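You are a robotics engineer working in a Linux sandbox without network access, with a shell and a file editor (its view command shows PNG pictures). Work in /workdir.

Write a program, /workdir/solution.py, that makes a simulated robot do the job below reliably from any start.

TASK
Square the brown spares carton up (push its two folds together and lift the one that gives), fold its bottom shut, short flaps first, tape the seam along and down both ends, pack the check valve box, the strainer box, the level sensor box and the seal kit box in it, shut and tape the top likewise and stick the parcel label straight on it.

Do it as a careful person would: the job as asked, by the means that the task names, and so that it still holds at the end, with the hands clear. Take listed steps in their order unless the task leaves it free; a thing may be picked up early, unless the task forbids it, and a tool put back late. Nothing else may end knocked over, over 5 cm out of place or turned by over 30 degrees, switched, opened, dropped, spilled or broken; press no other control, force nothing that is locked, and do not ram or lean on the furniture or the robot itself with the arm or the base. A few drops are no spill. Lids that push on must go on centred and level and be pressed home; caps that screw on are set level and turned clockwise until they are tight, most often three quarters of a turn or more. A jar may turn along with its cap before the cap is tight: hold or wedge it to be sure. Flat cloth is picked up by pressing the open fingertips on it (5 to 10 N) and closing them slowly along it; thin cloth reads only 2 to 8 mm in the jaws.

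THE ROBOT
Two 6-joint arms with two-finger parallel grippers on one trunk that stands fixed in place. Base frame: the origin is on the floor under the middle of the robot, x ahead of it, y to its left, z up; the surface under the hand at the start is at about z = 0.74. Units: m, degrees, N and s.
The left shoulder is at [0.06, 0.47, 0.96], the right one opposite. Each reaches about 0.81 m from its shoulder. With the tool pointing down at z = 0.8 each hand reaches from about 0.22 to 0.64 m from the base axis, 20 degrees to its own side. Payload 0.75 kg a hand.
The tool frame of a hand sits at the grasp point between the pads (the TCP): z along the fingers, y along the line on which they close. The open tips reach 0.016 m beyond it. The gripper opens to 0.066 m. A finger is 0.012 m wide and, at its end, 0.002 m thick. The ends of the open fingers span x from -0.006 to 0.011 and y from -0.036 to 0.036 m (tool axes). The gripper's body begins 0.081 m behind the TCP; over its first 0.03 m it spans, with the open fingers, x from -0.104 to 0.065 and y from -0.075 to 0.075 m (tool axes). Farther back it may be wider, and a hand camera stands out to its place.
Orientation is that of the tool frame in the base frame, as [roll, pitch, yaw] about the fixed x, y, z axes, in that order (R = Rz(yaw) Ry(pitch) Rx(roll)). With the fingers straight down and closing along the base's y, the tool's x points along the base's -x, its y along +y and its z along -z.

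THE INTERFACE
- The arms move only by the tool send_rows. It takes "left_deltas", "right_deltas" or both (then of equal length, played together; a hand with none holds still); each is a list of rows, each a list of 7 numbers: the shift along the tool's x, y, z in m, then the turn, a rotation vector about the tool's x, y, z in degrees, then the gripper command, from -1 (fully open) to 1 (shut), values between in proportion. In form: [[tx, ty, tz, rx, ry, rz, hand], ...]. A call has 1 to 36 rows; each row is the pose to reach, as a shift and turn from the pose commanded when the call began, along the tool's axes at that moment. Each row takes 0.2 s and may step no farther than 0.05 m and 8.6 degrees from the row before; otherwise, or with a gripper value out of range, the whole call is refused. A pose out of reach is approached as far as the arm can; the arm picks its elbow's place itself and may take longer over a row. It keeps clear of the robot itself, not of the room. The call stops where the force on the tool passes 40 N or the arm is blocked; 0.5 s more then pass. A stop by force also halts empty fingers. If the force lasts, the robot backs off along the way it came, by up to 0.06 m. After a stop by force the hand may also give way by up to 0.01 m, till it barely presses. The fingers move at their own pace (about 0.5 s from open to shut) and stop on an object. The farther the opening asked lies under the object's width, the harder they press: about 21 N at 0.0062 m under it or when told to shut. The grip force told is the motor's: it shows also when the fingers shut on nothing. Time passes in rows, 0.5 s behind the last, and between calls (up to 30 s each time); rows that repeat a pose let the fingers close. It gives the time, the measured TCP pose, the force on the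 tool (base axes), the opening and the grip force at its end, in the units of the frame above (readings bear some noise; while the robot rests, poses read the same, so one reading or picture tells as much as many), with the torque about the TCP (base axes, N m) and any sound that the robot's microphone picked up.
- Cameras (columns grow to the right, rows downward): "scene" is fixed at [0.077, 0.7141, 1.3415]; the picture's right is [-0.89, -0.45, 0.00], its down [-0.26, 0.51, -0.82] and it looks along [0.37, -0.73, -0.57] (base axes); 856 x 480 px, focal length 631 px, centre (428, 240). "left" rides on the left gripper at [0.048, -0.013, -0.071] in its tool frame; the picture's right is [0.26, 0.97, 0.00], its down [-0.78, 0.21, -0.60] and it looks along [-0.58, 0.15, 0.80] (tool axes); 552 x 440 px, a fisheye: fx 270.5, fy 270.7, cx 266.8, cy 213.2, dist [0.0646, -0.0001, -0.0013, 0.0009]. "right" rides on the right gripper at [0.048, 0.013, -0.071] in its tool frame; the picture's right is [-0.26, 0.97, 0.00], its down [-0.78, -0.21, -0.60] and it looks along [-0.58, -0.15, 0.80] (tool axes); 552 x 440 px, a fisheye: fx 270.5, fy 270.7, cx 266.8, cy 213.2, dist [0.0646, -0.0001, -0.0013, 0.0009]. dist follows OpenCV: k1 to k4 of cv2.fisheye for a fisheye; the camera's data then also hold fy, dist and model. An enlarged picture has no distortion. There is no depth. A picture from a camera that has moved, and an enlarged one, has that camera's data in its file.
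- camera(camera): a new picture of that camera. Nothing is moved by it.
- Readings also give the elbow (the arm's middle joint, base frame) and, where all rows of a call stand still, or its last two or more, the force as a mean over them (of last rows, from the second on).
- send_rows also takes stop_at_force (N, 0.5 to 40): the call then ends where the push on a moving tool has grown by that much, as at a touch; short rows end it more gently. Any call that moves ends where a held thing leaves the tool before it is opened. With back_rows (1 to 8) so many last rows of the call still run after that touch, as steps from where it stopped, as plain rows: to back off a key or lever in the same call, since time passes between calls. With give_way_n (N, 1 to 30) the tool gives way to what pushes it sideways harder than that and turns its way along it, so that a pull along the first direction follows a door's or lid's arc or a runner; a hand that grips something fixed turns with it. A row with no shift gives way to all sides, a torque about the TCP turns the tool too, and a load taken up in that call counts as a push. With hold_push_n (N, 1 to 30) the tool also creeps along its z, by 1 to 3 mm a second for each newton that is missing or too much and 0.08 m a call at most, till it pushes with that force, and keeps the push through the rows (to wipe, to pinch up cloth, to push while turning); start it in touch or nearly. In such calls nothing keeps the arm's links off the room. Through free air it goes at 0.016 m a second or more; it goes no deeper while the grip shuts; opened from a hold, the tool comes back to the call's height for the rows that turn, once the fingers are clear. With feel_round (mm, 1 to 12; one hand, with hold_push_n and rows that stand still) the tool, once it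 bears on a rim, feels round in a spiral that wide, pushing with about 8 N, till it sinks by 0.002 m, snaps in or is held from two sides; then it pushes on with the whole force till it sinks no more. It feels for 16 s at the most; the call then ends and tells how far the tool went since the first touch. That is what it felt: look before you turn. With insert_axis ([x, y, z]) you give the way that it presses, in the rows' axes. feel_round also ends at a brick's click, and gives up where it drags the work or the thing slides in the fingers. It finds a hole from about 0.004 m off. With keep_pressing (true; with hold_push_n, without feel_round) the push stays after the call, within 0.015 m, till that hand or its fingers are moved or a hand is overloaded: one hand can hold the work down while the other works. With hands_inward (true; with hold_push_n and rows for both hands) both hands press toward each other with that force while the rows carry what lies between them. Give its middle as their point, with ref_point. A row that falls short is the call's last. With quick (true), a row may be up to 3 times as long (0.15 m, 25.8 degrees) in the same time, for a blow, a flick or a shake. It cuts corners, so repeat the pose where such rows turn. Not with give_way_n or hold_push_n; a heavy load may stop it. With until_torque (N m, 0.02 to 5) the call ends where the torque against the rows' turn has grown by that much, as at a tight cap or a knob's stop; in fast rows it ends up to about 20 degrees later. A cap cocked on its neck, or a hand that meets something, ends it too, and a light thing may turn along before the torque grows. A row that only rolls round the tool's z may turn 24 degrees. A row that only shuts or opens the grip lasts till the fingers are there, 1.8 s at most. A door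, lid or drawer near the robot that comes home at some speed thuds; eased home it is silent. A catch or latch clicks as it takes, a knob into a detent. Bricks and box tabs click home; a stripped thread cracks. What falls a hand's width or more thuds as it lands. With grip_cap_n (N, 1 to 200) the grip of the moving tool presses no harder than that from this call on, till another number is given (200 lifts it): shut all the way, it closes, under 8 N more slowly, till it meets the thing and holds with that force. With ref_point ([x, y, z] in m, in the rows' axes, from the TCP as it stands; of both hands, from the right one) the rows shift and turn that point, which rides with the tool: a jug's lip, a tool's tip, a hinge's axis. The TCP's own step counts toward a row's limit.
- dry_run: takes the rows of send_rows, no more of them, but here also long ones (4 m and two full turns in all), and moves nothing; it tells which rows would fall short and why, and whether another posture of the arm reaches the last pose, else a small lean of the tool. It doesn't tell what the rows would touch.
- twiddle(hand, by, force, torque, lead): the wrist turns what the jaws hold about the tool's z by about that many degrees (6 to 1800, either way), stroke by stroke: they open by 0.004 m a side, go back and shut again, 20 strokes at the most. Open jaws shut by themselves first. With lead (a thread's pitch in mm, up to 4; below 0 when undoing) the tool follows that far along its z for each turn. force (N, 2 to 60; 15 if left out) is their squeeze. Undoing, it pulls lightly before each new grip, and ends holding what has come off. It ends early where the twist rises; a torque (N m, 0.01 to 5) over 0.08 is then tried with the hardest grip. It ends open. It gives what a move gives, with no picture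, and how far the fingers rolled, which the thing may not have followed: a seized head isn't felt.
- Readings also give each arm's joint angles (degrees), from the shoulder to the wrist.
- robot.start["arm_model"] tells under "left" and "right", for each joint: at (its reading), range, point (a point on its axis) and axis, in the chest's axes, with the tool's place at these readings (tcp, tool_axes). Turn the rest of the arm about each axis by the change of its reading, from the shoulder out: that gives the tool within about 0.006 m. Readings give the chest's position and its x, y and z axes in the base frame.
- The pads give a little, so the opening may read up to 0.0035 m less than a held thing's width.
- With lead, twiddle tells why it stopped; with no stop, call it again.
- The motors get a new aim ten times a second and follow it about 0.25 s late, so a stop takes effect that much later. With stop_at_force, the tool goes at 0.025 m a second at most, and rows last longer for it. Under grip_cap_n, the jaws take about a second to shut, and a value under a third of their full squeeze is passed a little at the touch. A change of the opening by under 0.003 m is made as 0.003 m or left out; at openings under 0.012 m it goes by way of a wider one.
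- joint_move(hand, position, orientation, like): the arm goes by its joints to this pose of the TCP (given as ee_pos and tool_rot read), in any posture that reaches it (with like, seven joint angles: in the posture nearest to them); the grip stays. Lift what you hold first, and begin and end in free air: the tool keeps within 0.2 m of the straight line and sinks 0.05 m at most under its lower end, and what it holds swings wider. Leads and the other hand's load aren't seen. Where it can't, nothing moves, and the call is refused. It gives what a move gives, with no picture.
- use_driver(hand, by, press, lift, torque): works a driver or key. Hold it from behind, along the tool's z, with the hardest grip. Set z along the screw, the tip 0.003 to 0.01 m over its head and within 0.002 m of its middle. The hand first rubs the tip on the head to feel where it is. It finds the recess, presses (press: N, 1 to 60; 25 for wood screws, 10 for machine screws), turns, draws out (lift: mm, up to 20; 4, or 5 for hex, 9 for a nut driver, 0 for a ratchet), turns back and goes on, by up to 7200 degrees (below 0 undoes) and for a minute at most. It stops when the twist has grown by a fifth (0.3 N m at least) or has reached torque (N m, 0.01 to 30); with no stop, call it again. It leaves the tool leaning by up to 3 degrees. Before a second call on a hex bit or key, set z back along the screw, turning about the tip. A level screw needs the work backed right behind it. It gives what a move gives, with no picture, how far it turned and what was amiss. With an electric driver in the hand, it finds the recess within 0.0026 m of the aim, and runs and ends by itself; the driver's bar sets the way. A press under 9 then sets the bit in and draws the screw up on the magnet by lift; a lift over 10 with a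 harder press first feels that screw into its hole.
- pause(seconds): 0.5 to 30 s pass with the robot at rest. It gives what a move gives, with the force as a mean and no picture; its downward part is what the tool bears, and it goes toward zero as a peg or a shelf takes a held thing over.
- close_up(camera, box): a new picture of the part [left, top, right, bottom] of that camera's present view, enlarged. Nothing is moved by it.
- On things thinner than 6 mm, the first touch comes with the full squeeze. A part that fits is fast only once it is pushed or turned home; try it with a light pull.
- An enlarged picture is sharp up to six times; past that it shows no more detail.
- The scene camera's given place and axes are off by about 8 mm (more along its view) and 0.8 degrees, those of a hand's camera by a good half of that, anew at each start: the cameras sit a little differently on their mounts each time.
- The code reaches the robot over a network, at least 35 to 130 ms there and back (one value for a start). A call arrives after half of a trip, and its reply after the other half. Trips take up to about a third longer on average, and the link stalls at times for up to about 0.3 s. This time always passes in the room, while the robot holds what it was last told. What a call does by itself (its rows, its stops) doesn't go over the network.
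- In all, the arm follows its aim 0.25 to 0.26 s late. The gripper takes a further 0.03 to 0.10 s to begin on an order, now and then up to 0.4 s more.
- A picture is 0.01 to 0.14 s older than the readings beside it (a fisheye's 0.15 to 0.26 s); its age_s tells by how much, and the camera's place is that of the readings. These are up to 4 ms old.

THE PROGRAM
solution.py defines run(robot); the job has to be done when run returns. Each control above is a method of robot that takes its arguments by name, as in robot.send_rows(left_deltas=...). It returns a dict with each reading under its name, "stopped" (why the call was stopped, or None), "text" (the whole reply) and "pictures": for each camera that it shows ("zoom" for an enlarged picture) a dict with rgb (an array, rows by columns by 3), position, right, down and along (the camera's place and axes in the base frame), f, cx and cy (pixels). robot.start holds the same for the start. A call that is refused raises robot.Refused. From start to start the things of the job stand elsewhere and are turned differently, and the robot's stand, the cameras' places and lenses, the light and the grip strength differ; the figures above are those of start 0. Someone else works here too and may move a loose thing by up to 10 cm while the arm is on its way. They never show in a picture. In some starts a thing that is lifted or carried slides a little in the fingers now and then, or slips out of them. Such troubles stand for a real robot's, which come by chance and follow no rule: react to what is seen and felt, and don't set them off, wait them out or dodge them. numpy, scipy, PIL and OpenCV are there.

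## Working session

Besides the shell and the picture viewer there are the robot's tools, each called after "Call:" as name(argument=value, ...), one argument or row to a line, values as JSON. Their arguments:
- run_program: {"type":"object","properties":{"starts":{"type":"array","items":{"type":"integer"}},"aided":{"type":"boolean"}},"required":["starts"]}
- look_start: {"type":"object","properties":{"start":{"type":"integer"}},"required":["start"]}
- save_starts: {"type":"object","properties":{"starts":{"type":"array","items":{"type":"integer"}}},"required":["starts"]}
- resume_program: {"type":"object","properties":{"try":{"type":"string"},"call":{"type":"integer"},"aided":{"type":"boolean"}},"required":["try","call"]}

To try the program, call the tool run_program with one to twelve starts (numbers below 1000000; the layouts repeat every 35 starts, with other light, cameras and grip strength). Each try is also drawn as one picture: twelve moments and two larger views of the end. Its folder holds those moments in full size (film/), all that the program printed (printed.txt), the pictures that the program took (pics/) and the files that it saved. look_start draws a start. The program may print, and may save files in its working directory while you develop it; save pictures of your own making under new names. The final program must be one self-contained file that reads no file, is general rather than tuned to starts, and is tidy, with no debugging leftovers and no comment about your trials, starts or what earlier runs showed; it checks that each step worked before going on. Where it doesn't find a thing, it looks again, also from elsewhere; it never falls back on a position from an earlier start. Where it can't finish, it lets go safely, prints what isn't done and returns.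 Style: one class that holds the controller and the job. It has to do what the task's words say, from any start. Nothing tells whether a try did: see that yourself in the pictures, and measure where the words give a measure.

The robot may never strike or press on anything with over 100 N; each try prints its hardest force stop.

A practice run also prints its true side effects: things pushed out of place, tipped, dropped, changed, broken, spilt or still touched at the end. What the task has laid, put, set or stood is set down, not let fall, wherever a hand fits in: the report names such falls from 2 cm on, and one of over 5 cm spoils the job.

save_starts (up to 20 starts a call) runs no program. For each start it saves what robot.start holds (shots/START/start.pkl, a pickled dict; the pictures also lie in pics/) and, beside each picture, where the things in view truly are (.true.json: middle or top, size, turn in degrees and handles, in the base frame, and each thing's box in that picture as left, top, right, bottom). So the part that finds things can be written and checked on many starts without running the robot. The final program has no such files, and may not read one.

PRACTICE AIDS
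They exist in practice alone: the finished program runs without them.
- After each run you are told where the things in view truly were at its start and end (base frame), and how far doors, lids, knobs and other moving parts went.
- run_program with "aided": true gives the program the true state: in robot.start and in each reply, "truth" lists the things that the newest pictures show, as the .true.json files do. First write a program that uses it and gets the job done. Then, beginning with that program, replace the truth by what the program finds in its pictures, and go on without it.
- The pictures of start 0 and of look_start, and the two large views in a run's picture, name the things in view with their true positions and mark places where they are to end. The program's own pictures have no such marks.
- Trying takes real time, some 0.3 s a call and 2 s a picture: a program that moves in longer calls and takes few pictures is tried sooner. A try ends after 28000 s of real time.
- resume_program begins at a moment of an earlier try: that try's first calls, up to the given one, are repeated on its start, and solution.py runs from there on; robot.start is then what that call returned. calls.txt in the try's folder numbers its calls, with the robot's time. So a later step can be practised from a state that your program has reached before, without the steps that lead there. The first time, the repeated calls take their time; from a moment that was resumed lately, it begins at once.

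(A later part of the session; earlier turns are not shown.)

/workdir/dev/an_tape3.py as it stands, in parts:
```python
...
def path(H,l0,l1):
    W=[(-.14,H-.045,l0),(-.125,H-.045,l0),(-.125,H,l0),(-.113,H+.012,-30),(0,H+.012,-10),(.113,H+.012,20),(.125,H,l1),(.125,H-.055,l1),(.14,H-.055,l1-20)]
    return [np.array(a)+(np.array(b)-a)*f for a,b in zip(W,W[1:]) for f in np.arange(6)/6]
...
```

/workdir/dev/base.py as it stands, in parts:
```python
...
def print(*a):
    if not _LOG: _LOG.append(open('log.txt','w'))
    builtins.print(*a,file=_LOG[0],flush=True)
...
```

View /workdir/tmp/m.png

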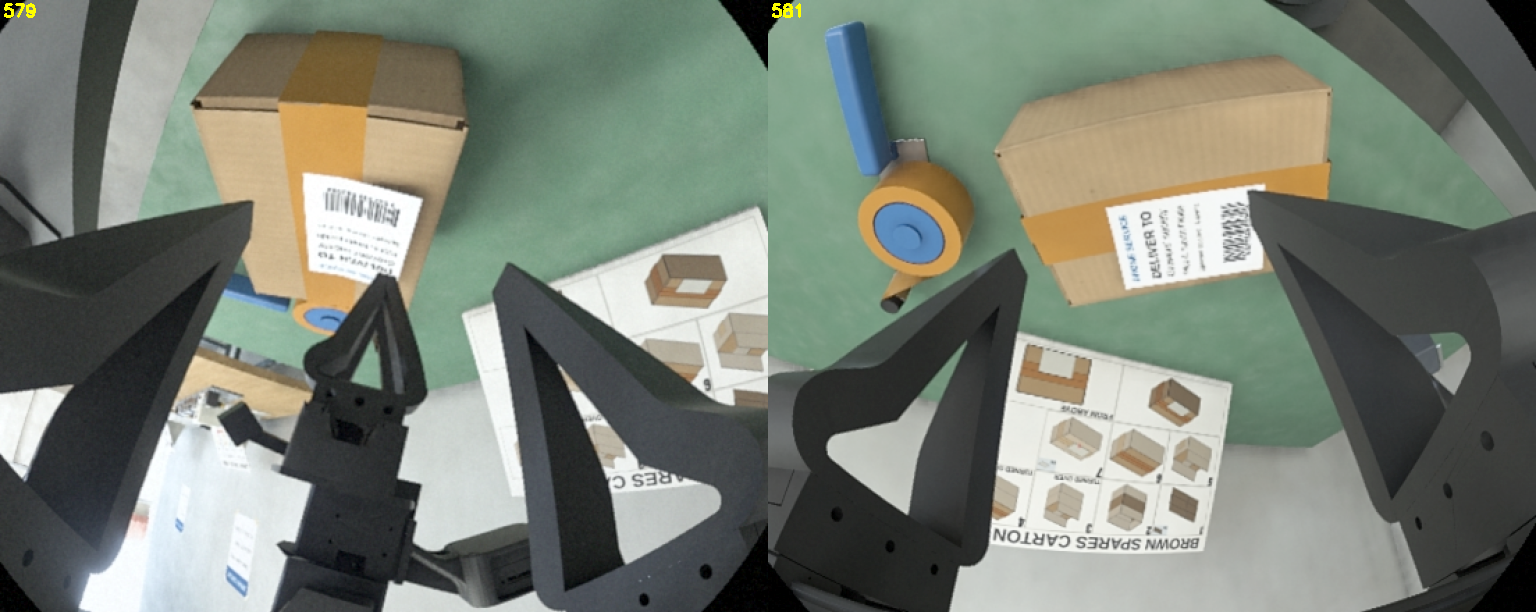

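```bash
cd /workdir && d=$(ls -d */081_start215 081_start215 2>/dev/null | head -1); echo $d; ls $d; ls $d/pics | tail -12; tail -15 $d/printed.txt; cat pm
```

```text
runs/081_start215
calls.txt
film
film.png
pics
printed.txt
solution.py
593_right.json
593_right.png
596_left.json
596_left.png
636_left.json
636_left.png
638_right.json
638_right.png
640_right.json
640_right.png
642_right.json
642_right.png
Done: find the things.
Done: square the carton up.
Done: stand it bottom up.
Done: fold the bottom's short flaps.
Done: shut and tape the bottom.
Done: put the tape gun aside.
Done: lay the carton on its side.
Done: stand it upright.
Done: open it wide.
Trouble: the seal kit is no longer where it was.
Done: pack the boxes.
Done: fold the top's short flaps.
Done: shut and tape the top.
Done: stick the label on.
Done: put the tape gun back.
#!/usr/bin/env python3
# pm RUN cols scale n...  montage of the program's pictures by call number -> tmp/m.png
import sys,glob,os,cv2,numpy as np
def files(run):
    C=[int(l.split()[0]) for l in open(f'/workdir/runs/{run}/calls.txt') if l.split()[-1] in('camera','close_up') and l.split()[0].isdigit()]
    P=sorted((f for f in glob.glob(f'/workdir/runs/{run}/pics/*.png') if not os.path.basename(f).startswith('000')),key=lambda f:int(os.path.basename(f).split('_')[0]))
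    return dict(zip(C[-len(P):],P))
if __name__=='__main__':
    run,cols,scale=sys.argv[1],int(sys.argv[2]),float(sys.argv[3]); F=files(run); ims=[]
    for a in sys.argv[4:]:
        if '_' in a: F=files(a); continue
        a=str(min(F,key=lambda n:abs(n-int(a)-.1))); im=cv2.imread(F[int(a)]); w=int(640*scale); h=int(w*.62); k=min(w/im.shape[1],h/im.shape[0]) if im.shape[1]>700 else w/im.shape[1]
        im=cv2.resize(im,None,fx=k,fy=k,interpolation=cv2.INTER_AREA); im=np.uint8(255*(im/255)**.75); cv2.putText(im,a,(3,16),0,.55,(0,255,255),2); ims.append(im)
    H=max(i.shape[0] for i in ims); W=max(i.shape[1] for i in ims); ims=[cv2.copyMakeBorder(i,0,H-i.shape[0],0,W-i.shape[1],0) for i in ims]; ims+=[ims[0]*0]*(-len(ims)%cols)
    cv2.imwrite('/workdir/tmp/m.png',np.vstack([np.hstack(ims[i:i+cols]) for i in range(0,len(ims),cols)]))
```

```bash
cd /workdir && python3 -c "
import cv2,numpy as np
m=cv2.imread('tmp/m.png')
a=cv2.resize(m[130:330,250:480],None,fx=3.5,fy=3.5,interpolation=cv2.INTER_CUBIC)
b=cv2.resize(m[130:330,1070:1330],None,fx=3.5,fy=3.5,interpolation=cv2.INTER_CUBIC)
cv2.imwrite('tmp/m2.png',np.hstack([a,b]))
"
```

```text
(no output)
```

View /workdir/tmp/m2.png

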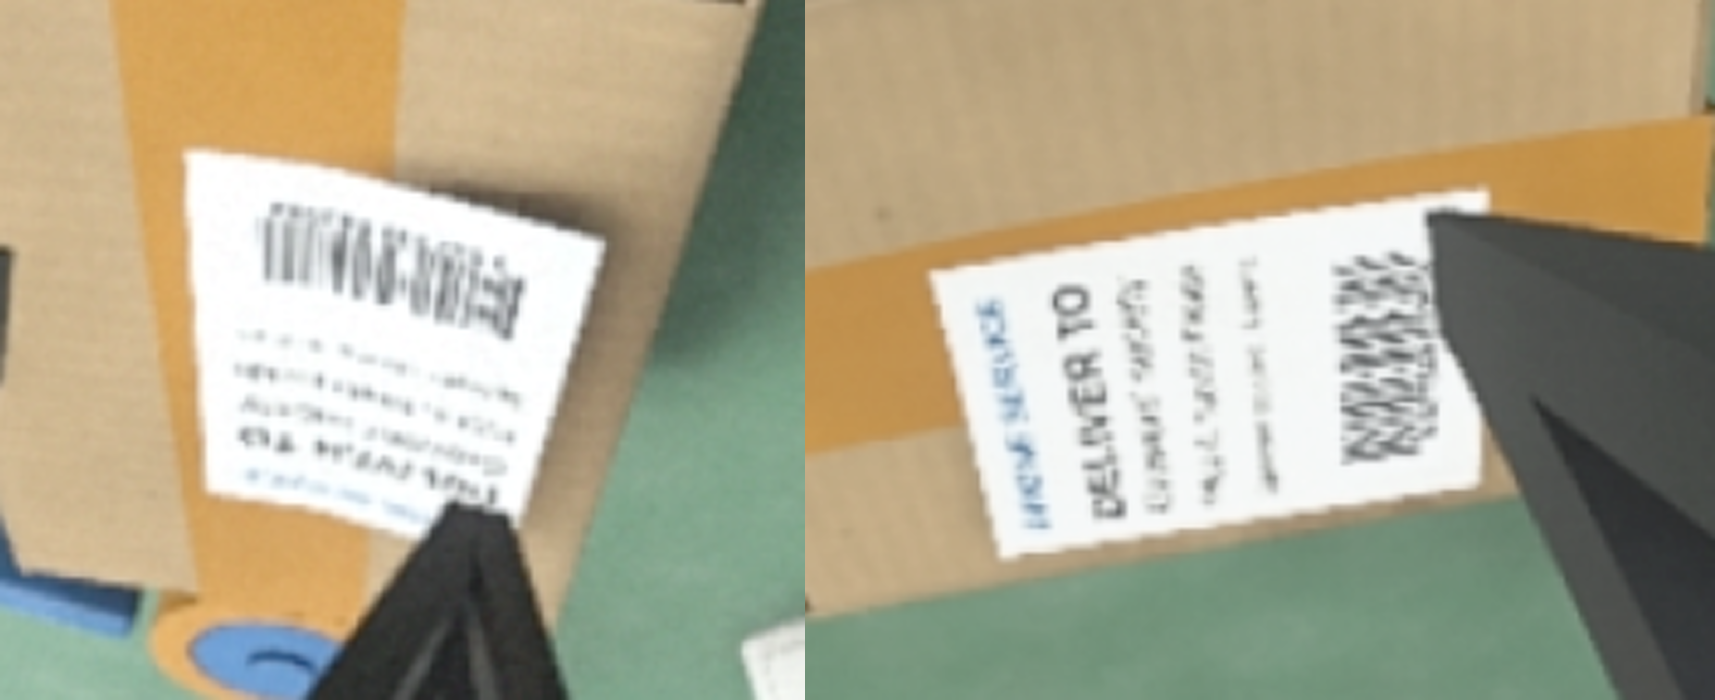

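```bash
cd /workdir && sed -n '570,660p' runs/081_start215/calls.txt | cut -c1-90; grep -n "def .*label" solution.py; ls runs/081_start215/film; ls runs/081_start215/pics/*.png | tail -14
```

```text
570 1324.3 s send_rows
571 1325.5 s send_rows
572 1326.9 s send_rows
573 1328.2 s send_rows
574 1329.4 s send_rows
575 1331.0 s send_rows
576 1332.4 s send_rows
577 1334.1 s send_rows
578 1339.4 s send_rows
579 1339.4 s camera
580 1341.5 s send_rows
581 1341.5 s camera
582 1345.6 s send_rows
583 1345.7 s camera
584 1346.8 s send_rows
585 1346.9 s camera
586 1352.9 s send_rows
587 1354.7 s send_rows
666:def label_shape():
2114:    def peel_label(self):
2135:    def stick_label(self):
2171:    def is_labelled(self):
00_0s.png
01_38s.png
02_82s.png
03_142s.png
04_198s.png
05_276s.png
06_461s.png
07_645s.png
08_840s.png
09_984s.png
10_1165s.png
11_1355s.png
runs/081_start215/pics/512_right.png
runs/081_start215/pics/543_right.png
runs/081_start215/pics/545_right.png
runs/081_start215/pics/554_right.png
runs/081_start215/pics/579_right.png
runs/081_start215/pics/587_left.png
runs/081_start215/pics/589_right.png
runs/081_start215/pics/591_left.png
runs/081_start215/pics/593_right.png
runs/081_start215/pics/596_left.png
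runs/081_start215/pics/636_left.png
runs/081_start215/pics/638_right.png
runs/081_start215/pics/640_right.png
runs/081_start215/pics/642_right.png
```

```bash
cd /workdir && awk '/def .*label/{p=1} p{print NR": "$0}' solution.py | head -220
```

```text
666: def label_shape():
667:     return [part("white", (-57, -38, 0), (57, 38, 0.2))]
668: 
669: 
670: def feeder_shape():
671:     """In the frame of the label on it."""
672:     return label_shape() + [part("dark", (-84, -59, -75), (22, 59, -2.5))]
673: 
674: 
675: def leaflet_shape():
676:     """Its lower part, and the bare table round its foot, which tells it from the wall."""
677:     board = pose(matrix=ry(-63))
678:     return [part("white", (0, -210, -1), (90, 210, 0), board), part("table", (-50, -260, -1), (0, 260, 0)),
679:             part("table", (0, 210, -1), (90, 260, 0), board), part("table", (0, -260, -1), (90, -210, 0), board)]
680: 
681: 
682: # For each thing: its shape, the height of its frame over the table and the step of a search for it.
683: MODELS = {"carton": (flat_shape, 0, 0.025), "leaflet": (leaflet_shape, 0, 0.025),
684:           "label": (feeder_shape, LABEL_HEIGHT, 0.018), "gun": (gun_shape, GUN_HEIGHT, 0.014),
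685:           **{name: (partial(box_shape, name), 0, 0.009) for name in BOXES}}
686: LEAST_MATCH = {**dict.fromkeys(MODELS, 0.33), "gun": 0.38, "strainer": 0.22, "seal kit": 0.2}
687: FORM_LEEWAY = {tube_shape: (12, 0.0001), standing_shape: (0.0001, 3, 6, 6, 5)}
688: 
689: # The room that things take, where that is not the block round their shape.
690: BULK = {"gun": [(pose(), (-0.016, -0.063, -0.029), (0.154, 0.063, 0.029)),
691:                 (pose(), (-0.154, -0.028, -0.017), (-0.016, 0.028, 0.017))],
692:         "label": [(pose(), (-0.084, -0.059, -0.075), (0.022, 0.059, 0)),
693:                   (pose(), (0, -0.038, -0.05), (0.057, 0.038, 0.002))],
694:         "leaflet": [(pose(matrix=ry(-63)), (0, -0.215, -0.05), (0.3, 0.215, 0.002))]}
695: # ---------------------------------------- the hands' poses at the carton
696: 
697: CHISEL = {"left": (0, 0, TIP), "right": (0, -JAW / 2, TIP)}
698: 
699: 
700: def chisel(hand, x, z, tilt=41):
701:     """A fingertip at a fold of the lying carton: the left jaws are shut, of the open right ones the lower is used."""
702:     return tool_at((x, 0, z), leaning(tilt, OWN_END[hand]) @ rz(OWN_END[hand]), CHISEL[hand])
703: 
704: 
705: def heel(angle, rise=0.0):
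706:     """The other finger of the right hand alone on top of the lying tube, whose end walls stand at an angle."""
707:     place = (JAW - LONG / 2 - WIDE * cos(angle), 0, WIDE * sin(angle) - 0.007 + rise)
708:     return tool_at(place, chisel("right", 0, 0, -12)[:3, :3], (0, JAW / 2, TIP))
709: 
710: 
711: def spindle(hand, out, angle=0.0, toward=0):
712:     """Fingertips on an end wall, for a roll about x: the shut left ones are a pivot, the open right ones turn."""
713:     axes = leaning(55, toward) if hand == "left" else rx(angle) @ leaning(90, 180, "under")
714:     return tool_at((SIDE[hand] * out, 0, 0), axes, (0, 0, TIP))
715: 
716: 
717: def flap_grip(hand, shut, angle, back=0.0, tilt=60):
718:     """The jaws astride the end of a long flap that is folded in by an angle: the near flap for the left hand.
719: 
720:     Where that flap is bent outward the left arm has little room, so it stands back over the flap's edge.
721:     """
722:     s = SIDE[hand]
723:     flap, over = pose((0, s * 0.073, shut - 0.0025), rx(s * angle)), 0.7 * back * (s > 0 and angle < -15)
724:     return flap @ tool_at((s * 0.096, 0, 0.048 + over), leaning(tilt, OWN_END[hand], "over"), (0, 0, back - over))
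725: 
726: 
727: def descent(grip):
728:     """The way of a hand down to a grip, from where its camera sees the thing."""
729:     return [grip @ pose((0, 0, -0.09)), shifted(grip, UP * 0.06), grip]
730: 
731: 
732: def pressing(force):
733:     """The pushes with which the moving hands bear down."""
734:     return dict.fromkeys(SIDE, -UP * force)
735: 
736: 
737: def sweep(hand, tools):
738:     """Points of the hand in all of these poses, with the left jaws shut and the right ones open."""
739:     return np.vstack([carry(tool, hand_points(JAW * (hand == "right"))) for tool in tools])
740: 
741: 
742: # --------------------------------------------------------------- the robot
743: 
744: class CartonPacker:
745:     """The controller of both arms, and the job."""
746: 
747:     def __init__(self, robot):
748:         self.robot = robot
749:         self.reading = robot.start
750:         self.heard = []
751:         self.errors = {hand: ERRORS.copy() for hand in SIDE}
752:         self.mount = {hand: inv(self.read_pose(hand)) @ camera_pose(robot.start["pictures"][hand]) for hand in SIDE}
753:         self.table_tint = {}
754:         self.load = {hand: None for hand in SIDE}
755:         self.cargo = {hand: np.zeros((0, 3)) for hand in SIDE}
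756:         self.gap = {hand: JAW for hand in SIDE}
757:         self.push = {hand: np.zeros(3) for hand in SIDE}
758:         self.tip = {hand: np.zeros(3) for hand in SIDE}
759:         self.command = {hand: self.read_pose(hand) for hand in SIDE}
760:         self.goal = {hand: self.joints(hand) for hand in SIDE}
761:         self.drag = {hand: np.zeros(6) for hand in SIDE}
762:         self.trim = {hand: np.zeros(6) for hand in SIDE}
763:         self.adrift = {hand: True for hand in SIDE}
764:         self.blocks = {"table": [block(pose(), (0, -2, 0), (2, 2, TABLE))],
765:                        "stand": [block(pose(), (-1, -0.7, 0), (0.18, 0.7, PLATE))]}
766:         self.gun_home = self.gun_spot = None
767:         self.things, self.forms = {}, {name: model[:1] for name, model in MODELS.items()}
768:         self.mishaps = {name: [] for name in MODELS}
769:         self.holding, self.held = dict.fromkeys(SIDE), dict.fromkeys(SIDE)
770:         self.tries, self.flaws = 0, []
771:         self.faults = (Trouble, robot.Refused, ValueError, LookupError)
772: 
773:     # ---- readings
774: 
775:     def call(self, name, **arguments):
776:         reply = getattr(self.robot, name)(**arguments)
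777:         self.reading = {**self.reading, **reply}
778:         self.heard += str(reply.get("heard", "")).replace(",", " ").split()
779:         return reply
780: 
781:     def read_pose(self, hand):
782:         axes = Rotation.from_euler("xyz", self.reading[hand + "_tool_rot"], degrees=True)
783:         return pose(self.reading[hand + "_ee_pos"], axes.as_matrix())
784: 
785:     def read_joints(self, hand):
786:         return np.delete(np.array(self.reading[hand + "_joint angles"], float), 2)
787: 
788:     def joint_error(self, hand, q):
789:         return self.errors[hand][:6] + self.errors[hand][6:12] * weight_torques(hand, q, self.load[hand])
790: 
791:     def joints(self, hand):
792:         """The true joint angles, as far as the calibration knows them."""
793:         q = self.read_joints(hand)
794:         return q + self.joint_error(hand, q)
795: 
796:     def where(self, hand):
797:         return forward(hand, self.joints(hand))
798: 
799:     def aimed(self, hand):
800:         return forward(hand, self.goal[hand])
801: 
802:     def opening(self, hand):
803:         return self.reading[hand + "_opening"]
804: 
805:     def lag(self, *hands):
806:         """How far the tools are held back from their aims, at most."""
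807:         return max(np.linalg.norm((self.where(hand) - self.aimed(hand))[:3, 3]) for hand in hands)
808: 
809:     def hold(self, hand, name, held, points):
810:         """Notes what a hand holds: held is the tool's pose in the thing's frame, and points are its outline."""
811:         self.holding[hand], self.held[hand], self.cargo[hand] = name, held, carry(inv(held), points)
812:         self.blocks.pop(name, None)
813: 
814:     def unload(self, hand):
815:         self.holding[hand] = self.load[hand] = None
816:         self.tip[hand], self.cargo[hand] = np.zeros(3), np.zeros((0, 3))
817: 
818:     # ---- motion
819: 
820:     def command_for(self, hand, q, drag, push=(0, 0, 0)):
821:         """The pose to ask for, so that the joints come to rest at q despite sag, friction and a push."""
822:         torques = weight_torques(hand, q, self.load[hand])
823:         sag = vec(0, 0.21, 0.08, 0.6, 0.25, 0) * torques
824:         friction = vec(0.13, 0.5 + 0.06 * torques[1], 0.25, 0.1, 0.15, 0.15)
825:         asked = q - self.joint_error(hand, q) - sag + friction * drag + self.trim[hand]
826:         asked += GIVE * push_torques(hand, q, push, self.tip[hand])
827:         asked[2] = max(asked[2], 19)
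828:         return forward(hand, asked)
829: 
830:     def anchor(self, hand, q):
831:         """Goes to nearby joint angles by the joints, in free air. This makes the commanded pose known again."""
832:         self.trim[hand], self.drag[hand] = np.zeros(6), np.zeros(6)
833:         target = self.command_for(hand, q, 0)
834:         angles = Rotation.from_matrix(target[:3, :3]).as_euler("xyz", degrees=True)
835:         try:
836:             reply = self.call("joint_move", hand=hand, position=target[:3, 3].tolist(), orientation=angles.tolist(),
837:                               like=np.insert(q, 2, 0).tolist())
838:         except self.robot.Refused:
839:             return
840:         self.command[hand], self.goal[hand], self.adrift[hand] = target, q, bool(reply["stopped"])
841: 
842:     def follow(self, paths, gaps=None, pushes=None, rest=0):
843:         """Plays joint paths of one or both arms together.
844: 
845:         gaps are the jaws' openings: one value, or a list spread over the path.
846:         pushes are forces to exert; they build up along the path and then stay.
847:         """
848:         moving = max(len(path) for path in paths.values())
849:         steps = [{} for _ in range(moving + rest)]
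850:         for hand, path in paths.items():
851:             q, drag = self.goal[hand], self.drag[hand]
852:             gap = np.atleast_1d((gaps or {}).get(hand, self.gap[hand]))
853:             push = np.asarray((pushes or {}).get(hand, self.push[hand]), float)
854:             for i, step in enumerate(steps):
855:                 goal, share = path[min(i, len(path) - 1)], min((i + 1) / moving, 1)
856:                 drag = np.clip(drag + (goal - q) / 0.4, -1, 1)
857:                 force = self.push[hand] + (push - self.push[hand]) * share
858:                 step[hand] = (self.command_for(hand, goal, drag, force), goal, drag, force,
859:                               np.interp(share, np.linspace(0, 1, len(gap)), gap))
860:                 q = goal
861:         stops = 0
862:         while steps:
863:             steps = self.bridged(steps)
864:             stopped = self.send(steps[:36])
865:             if not stopped:
866:                 steps = steps[36:]
867:                 continue
868:             stops += 1
869:             for hand in SIDE.keys() - paths:
870:                 if self.push[hand].any():
871:                     self.follow({hand: [self.goal[hand]]})
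872:             if stops > 1 or "force" not in stopped and "reach" not in stopped:
873:                 raise Trouble(stopped)
874:             misses = [sum(np.abs(step[hand][1] - self.goal[hand]).sum() for hand in step) for step in steps[:36]]
875:             steps = steps[int(np.argmin(misses)) + 2 * ("reach" in stopped):]
876:             steps[:6] = self.bridged(steps[:6], 0.004, 1.5) if steps else []
877: 
878:     def bridged(self, steps, shift=0.045, twist=8.2):
879:         """The steps, with more of them wherever one would be too long."""
880:         hands, out = list(steps[0]), []
881:         last = {hand: self.command[hand] for hand in hands}
882:         for step in steps:
883:             between = spread([[last[hand], step[hand][0]] for hand in hands], shift, twist)
884:             out += [{hand: (poses[i], *step[hand][1:]) for hand, poses in zip(hands, between)}
885:                     for i in range(len(between[0]))]
```

```bash
cd /workdir && sed -n 2110,2215p solution.py; sed -n '520,570p' runs/081_start215/calls.txt | tr '\n' ';'; python3 -c "
import cv2,numpy as np
d='runs/081_start215/pics/'
ims=[cv2.imread(d+n+'.png') for n in ['593_right','596_left','636_left','638_right','640_right','642_right']]
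cv2.imwrite('tmp/m3.png',np.vstack([np.hstack(ims[:3]),np.hstack(ims[3:])]))
"
```

```text
    # ---- the label

    def peel_label(self):
        """Peels the label off its feeder by the free end."""

        def pinch(hand, back=0.0, rise=0.0, swing=0):
            place = (LABEL[1] / 2 - 0.017 + back, 0, rise)
            return self.things["label"] @ tool_at(place, leaning(70, swing), (0, 0, TIP))

        way = [(0.06, 0.05), (0.035,), (), (0, 0.02), (0.02, 0.09)]
        pinch = self.line_up("label", pinch, way, {"left": 0.022}, [{"swing": swing} for swing in (0, -20, -40)])
        self.glide(left=pinch("left", *way[1]), step=0.012)
        self.settle("left")
        self.glide(left=pinch("left"), step=0.005)
        self.settle("left")
        self.jaws(left=0)
        self.glide(left=[pinch("left", *station) for station in way[3:]], step=0.005)
        self.hold("left", "peeled label", inv(self.things["label"]) @ pinch("left"),
                  [(-LABEL[1] / 2, y, z) for y in (-0.038, 0.038) for z in (-0.06, 0.02)])

    def on_lid(self, x, y, yaw):
        return self.carton @ pose((x, y, SHUT["top"]), rz(yaw))

    def stick_label(self):
        """Lays the label on the carton along the seam, pins it down, lets go of it and presses it on."""
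        if not self.holding["left"]:
            self.park("right")
            self.peel_label()
        spot = self.on_lid(*LABEL_SPOT)

        def pinch(rise, back=0.0):
            return spot @ pose((back, 0, rise)) @ self.held["left"]

        def fingers(x, y, z):
            return spot @ tool_at((x, y, z), leaning(8, 90, "under"), (0.002, 0, TIP))

        def dab(x, y, force):
            self.glide(right=fingers(x, y, 0.012), pushes=pressing(0))
            self.glide(right=fingers(x, y, 0), step=0.004, pushes=pressing(force))

        self.approach("left", [pinch(0.1), pinch(0)])
        self.glide(left=pinch(0.06), step=0.01)
        self.settle("left")
        self.glide(left=pinch(0.025), step=0.005)
        self.glide(left=pinch(0.007), step=0.004)
        self.settle("left")
        self.unload("left")
        self.approach("right", [fingers(-0.008, 0, 0.08), fingers(-0.008, 0, 0)], gap=0.03)
        self.glide(right=fingers(-0.008, 0, 0.03))
        self.settle("right")
        dab(-0.008, 0, 12)
        self.jaws(left=0.008)
        self.glide(left=[pinch(0.006, 0.03), pinch(0.01, 0.06)], step=0.004)
        self.glide(left=pinch(0.08, 0.1))
        for x, y in ((0.031, 0), (0.031, 0.023), (-0.031, 0.023), (-0.031, -0.023), (0.031, -0.023)):
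            self.back_off("right", UP * 0.015)
            dab(x, y, 7)
        self.back_off("right", UP * 0.06)

    def is_labelled(self):
        """Whether the label lies on the carton's top. Notes if it is askew, as that cannot be mended."""
        if self.holding["left"]:
            return False
        views = self.inspect("carton", *SIDE)
        (_, _, yaw), met, _ = fit(lambda *spot: placed(self.on_lid(*spot), label_shape()), LABEL_SPOT,
                                  (0.02, 0.02, 8), views, (24, 12, 6, 3))
        if met > 0.4 and abs(yaw) > 7:
            self.flaws.append(f"the label is askew by {abs(yaw):.0f} degrees")
        return met > 0.4

    # ---- the job

    def side_up(self):
        shape, *values = self.forms["carton"]
        return min(SHUT, key=lambda side: abs(SHUT[side] - values[0])) if shape is standing_shape else None

    def flaps(self, side):
        """How far the near, the far and the short flaps of a side were last seen to be folded in."""
        if self.side_up() != side:
            raise Trouble(f"the carton does not stand with its {side} up")
        return self.forms["carton"][3:]

    def is_flat(self):
        shape, *values = self.forms["carton"]
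        return shape is flat_shape or shape is tube_shape and values[0] < 14

    def open_tube(self):
        if self.is_flat():
            self.note("carton", self.carton, (flat_shape,))
            self.retrieve_gun()
            self.plan_places()
            if self.clearance(self.flat_place, SHEET, ("gun",)) < (0.03 if self.tries else 0.012):
                self.park("left")
                self.take_gun()
                self.put_gun()
                self.plan_places()
            self.clear_boxes()
            for _ in range(2):
                if apart(self.carton, self.flat_place) > 0.01:
                    self.slide_flat()
        self.square_up()

    def is_square(self):
        self.inspect("carton", *SIDE)
520 1214.3 s send_rows;521 1218.7 s send_rows;522 1224.0 s send_rows;523 1225.8 s send_rows;524 1225.9 s camera;525 1232.4 s send_rows;526 1234.2 s send_rows;527 1237.3 s send_rows;528 1238.7 s send_rows;529 1242.1 s send_rows;530 1245.7 s send_rows;531 1245.8 s camera;532 1252.8 s send_rows;533 1252.8 s camera;534 1256.3 s send_rows;535 1256.4 s camera;536 1259.4 s send_rows;537 1259.5 s camera;538 1264.5 s send_rows;539 1270.1 s send_rows;540 1270.2 s camera;541 1272.0 s send_rows;542 1274.2 s send_rows;543 1275.8 s send_rows;544 1280.4 s send_rows;545 1286.8 s send_rows;546 1288.4 s send_rows;547 1289.3 s send_rows;548 1290.3 s send_rows;549 1291.3 s send_rows;550 1293.5 s send_rows;551 1295.2 s send_rows;552 1296.2 s send_rows;553 1297.2 s send_rows;554 1301.0 s send_rows;555 1302.3 s send_rows;556 1303.3 s send_rows;557 1304.3 s send_rows;558 1305.7 s send_rows;559 1307.0 s send_rows;560 1311.0 s send_rows;561 1312.8 s send_rows;562 1313.9 s send_rows;563 1315.1 s send_rows;564 1316.5 s send_rows;565 1317.7 s send_rows;566 1318.8 s send_rows;567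 1320.2 s send_rows;568 1321.4 s send_rows;569 1323.0 s send_rows;570 1324.3 s send_rows;
```

View /workdir/tmp/m3.png

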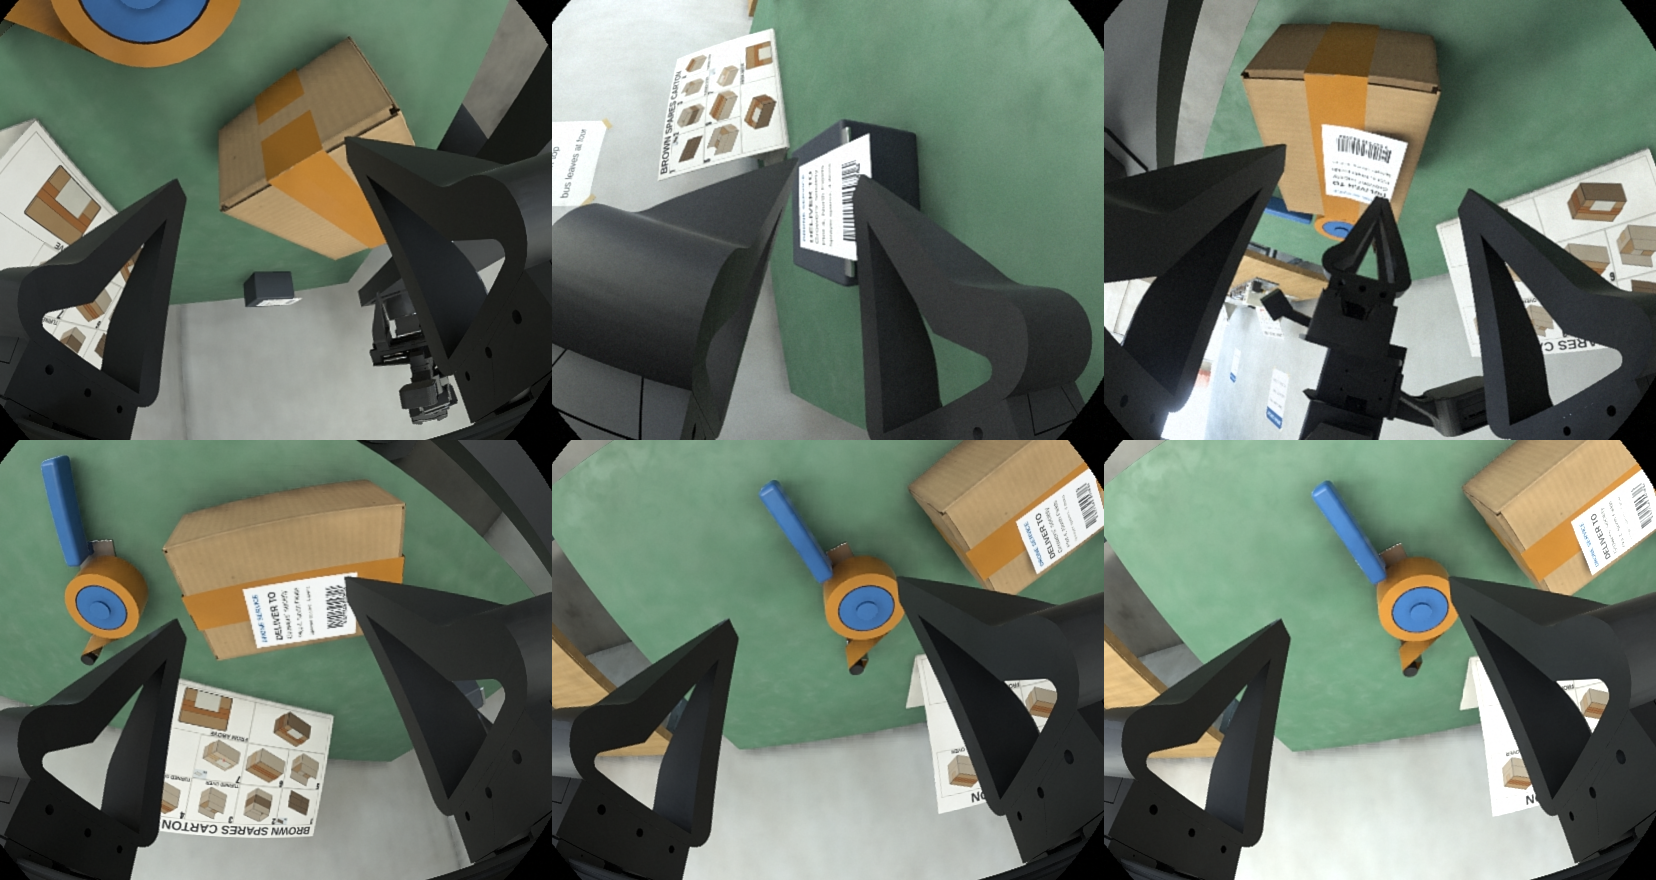

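```bash
cd /workdir && python3 -c "
import cv2,numpy as np,glob,os
ims=[]
for s in [210,212,215,219,220,225,229,231,237,251,268]:
    P=sorted(glob.glob(f'runs/081_start{s}/pics/*_left.png'),key=lambda f:int(os.path.basename(f).split('_')[0]))
    im=cv2.imread(P[-1])[10:270,110:400]
    im=cv2.resize(im,None,fx=1.6,fy=1.6,interpolation=cv2.INTER_CUBIC)
    cv2.putText(im,f'{s} '+os.path.basename(P[-1]),(3,18),0,.6,(0,255,255),2); ims.append(im)
ims.append(ims[0]*0)
cv2.imwrite('tmp/m4.png',np.vstack([np.hstack(ims[i:i+4]) for i in range(0,12,4)]))
"; grep -n "LABEL_SPOT\|^LABEL\|^SHUT" solution.py; ls -la --time-style=full-iso runs/081_start*/printed.txt runs/081_start210/solution.py old/final_1355.py runs/081_start210/pics/000_left.png
```

```text
37:SHUT = {"bottom": 0.174, "top": 0.1}
53:LABEL, LABEL_HEIGHT, LABEL_SPOT = (0.076, 0.114), 0.075, (0.004, -0.024, 1)
2140:        spot = self.on_lid(*LABEL_SPOT)
2176:        (_, _, yaw), met, _ = fit(lambda *spot: placed(self.on_lid(*spot), label_shape()), LABEL_SPOT,
-rw-r--r-- 1 agent agent 117135 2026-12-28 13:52:07.804345279 +0000 old/final_1355.py
-rw-r--r-- 1 agent agent 325225 1970-01-01 00:00:00.000000000 +0000 runs/081_start210/pics/000_left.png
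-rw-r--r-- 1 agent agent    446 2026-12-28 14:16:14.464444051 +0000 runs/081_start210/printed.txt
-rw-r--r-- 1 agent agent 117135 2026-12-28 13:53:23.717295666 +0000 runs/081_start210/solution.py
-rw-r--r-- 1 agent agent    394 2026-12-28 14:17:04.780446173 +0000 runs/081_start212/printed.txt
-rw-r--r-- 1 agent agent    443 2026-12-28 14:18:26.000449599 +0000 runs/081_start215/printed.txt
-rw-r--r-- 1 agent agent    682 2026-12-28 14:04:44.316414941 +0000 runs/081_start217/printed.txt
-rw-r--r-- 1 agent agent    448 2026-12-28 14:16:53.620445702 +0000 runs/081_start219/printed.txt
-rw-r--r-- 1 agent agent    394 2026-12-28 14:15:33.936442341 +0000 runs/081_start220/printed.txt
-rw-r--r-- 1 agent agent    394 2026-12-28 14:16:27.256444590 +0000 runs/081_start225/printed.txt
-rw-r--r-- 1 agent agent    394 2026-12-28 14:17:20.200446823 +0000 runs/081_start229/printed.txt
-rw-r--r-- 1 agent agent    394 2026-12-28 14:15:58.656443384 +0000 runs/081_start231/printed.txt
-rw-r--r-- 1 agent agent    394 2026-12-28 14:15:47.572442916 +0000 runs/081_start237/printed.txt
-rw-r--r-- 1 agent agent    394 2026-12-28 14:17:17.712446718 +0000 runs/081_start251/printed.txt
-rw-r--r-- 1 agent agent    446 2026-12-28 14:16:47.444445442 +0000 runs/081_start268/printed.txt
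```

View /workdir/tmp/m4.png

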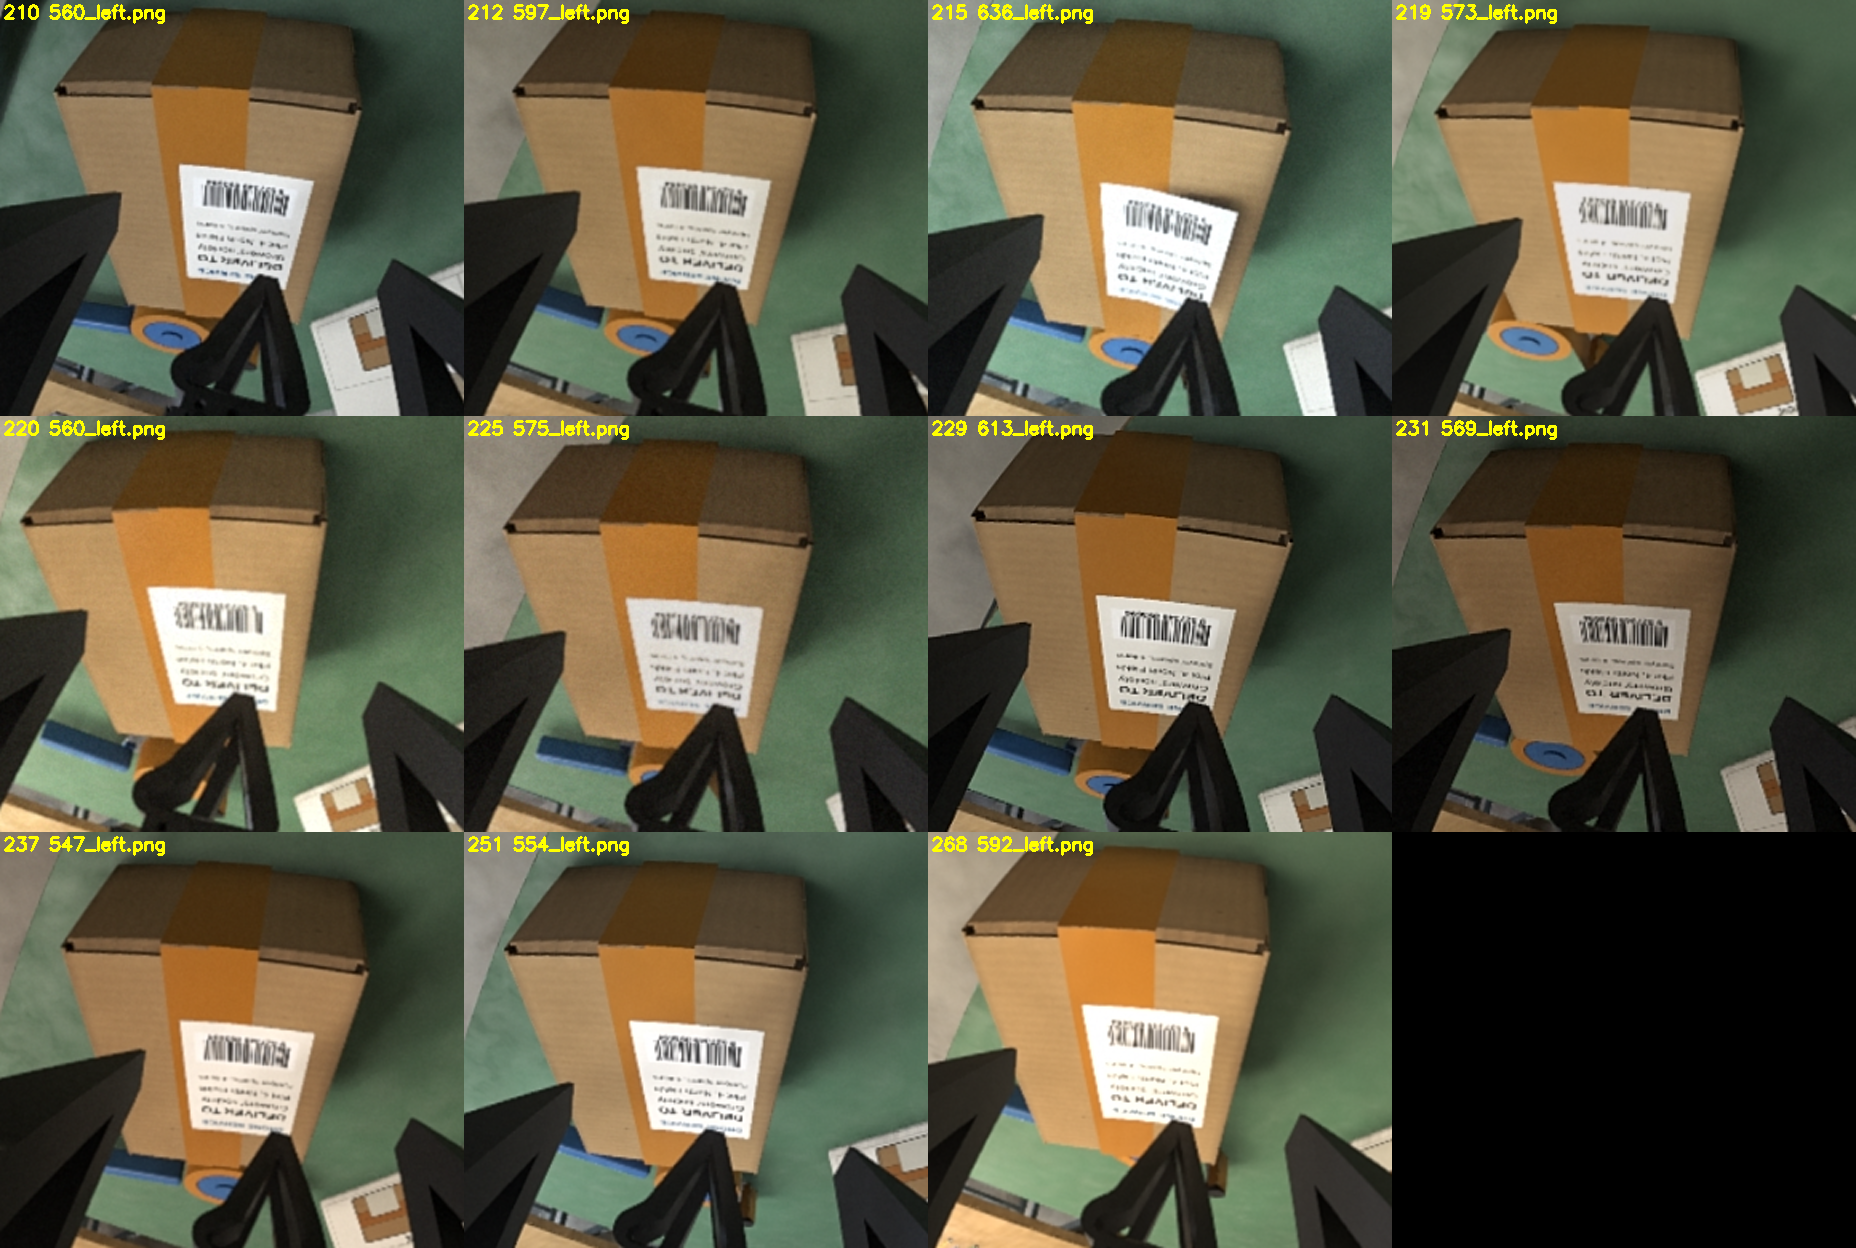

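```bash
cd /workdir && python3 -c "
import glob,os,collections
R=collections.defaultdict(list)
for d in sorted(glob.glob('runs/*_start*')):
    try:
        t=os.path.getmtime(d+'/printed.txt')-os.path.getmtime(d+'/solution.py')
        L=open(d+'/calls.txt').read().strip().split('\n')
        R[os.path.basename(d).split('_')[0]].append((round(t/60,1),len(L)))
    except Exception as e: pass
for k in sorted(R)[-32:]:
    v=R[k]; full=[t for t,n in v if n>430]
    print(k,len(v),'full:',(min(full),max(full)) if full else None, 'maxcalls',max(n for t,n in v))
"
```

```text
050 1 full: (0.0, 0.0) maxcalls 452
051 1 full: (0.0, 0.0) maxcalls 457
052 1 full: None maxcalls 405
053 12 full: None maxcalls 65
054 6 full: (0.0, 0.0) maxcalls 579
055 1 full: None maxcalls 255
056 6 full: (0.0, 33.6) maxcalls 875
057 10 full: (14.0, 22.4) maxcalls 577
058 3 full: None maxcalls 404
059 1 full: None maxcalls 130
060 1 full: None maxcalls 149
061 1 full: None maxcalls 148
062 1 full: None maxcalls 198
063 1 full: None maxcalls 337
064 10 full: (0.0, 21.2) maxcalls 637
065 1 full: (18.5, 18.5) maxcalls 611
066 4 full: None maxcalls 269
067 12 full: (0.0, 30.7) maxcalls 725
068 1 full: None maxcalls 411
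069 12 full: (0.0, 25.5) maxcalls 863
070 1 full: None maxcalls 259
071 12 full: (0.0, 20.6) maxcalls 703
072 1 full: None maxcalls 273
073 1 full: None maxcalls 100
074 1 full: None maxcalls 113
075 12 full: (24.2, 29.9) maxcalls 614
076 1 full: None maxcalls 150
077 4 full: (0.0, 2.5) maxcalls 533
078 1 full: None maxcalls 342
079 12 full: (23.6, 28.6) maxcalls 569
080 1 full: None maxcalls 149
081 12 full: (22.1, 25.9) maxcalls 587
```

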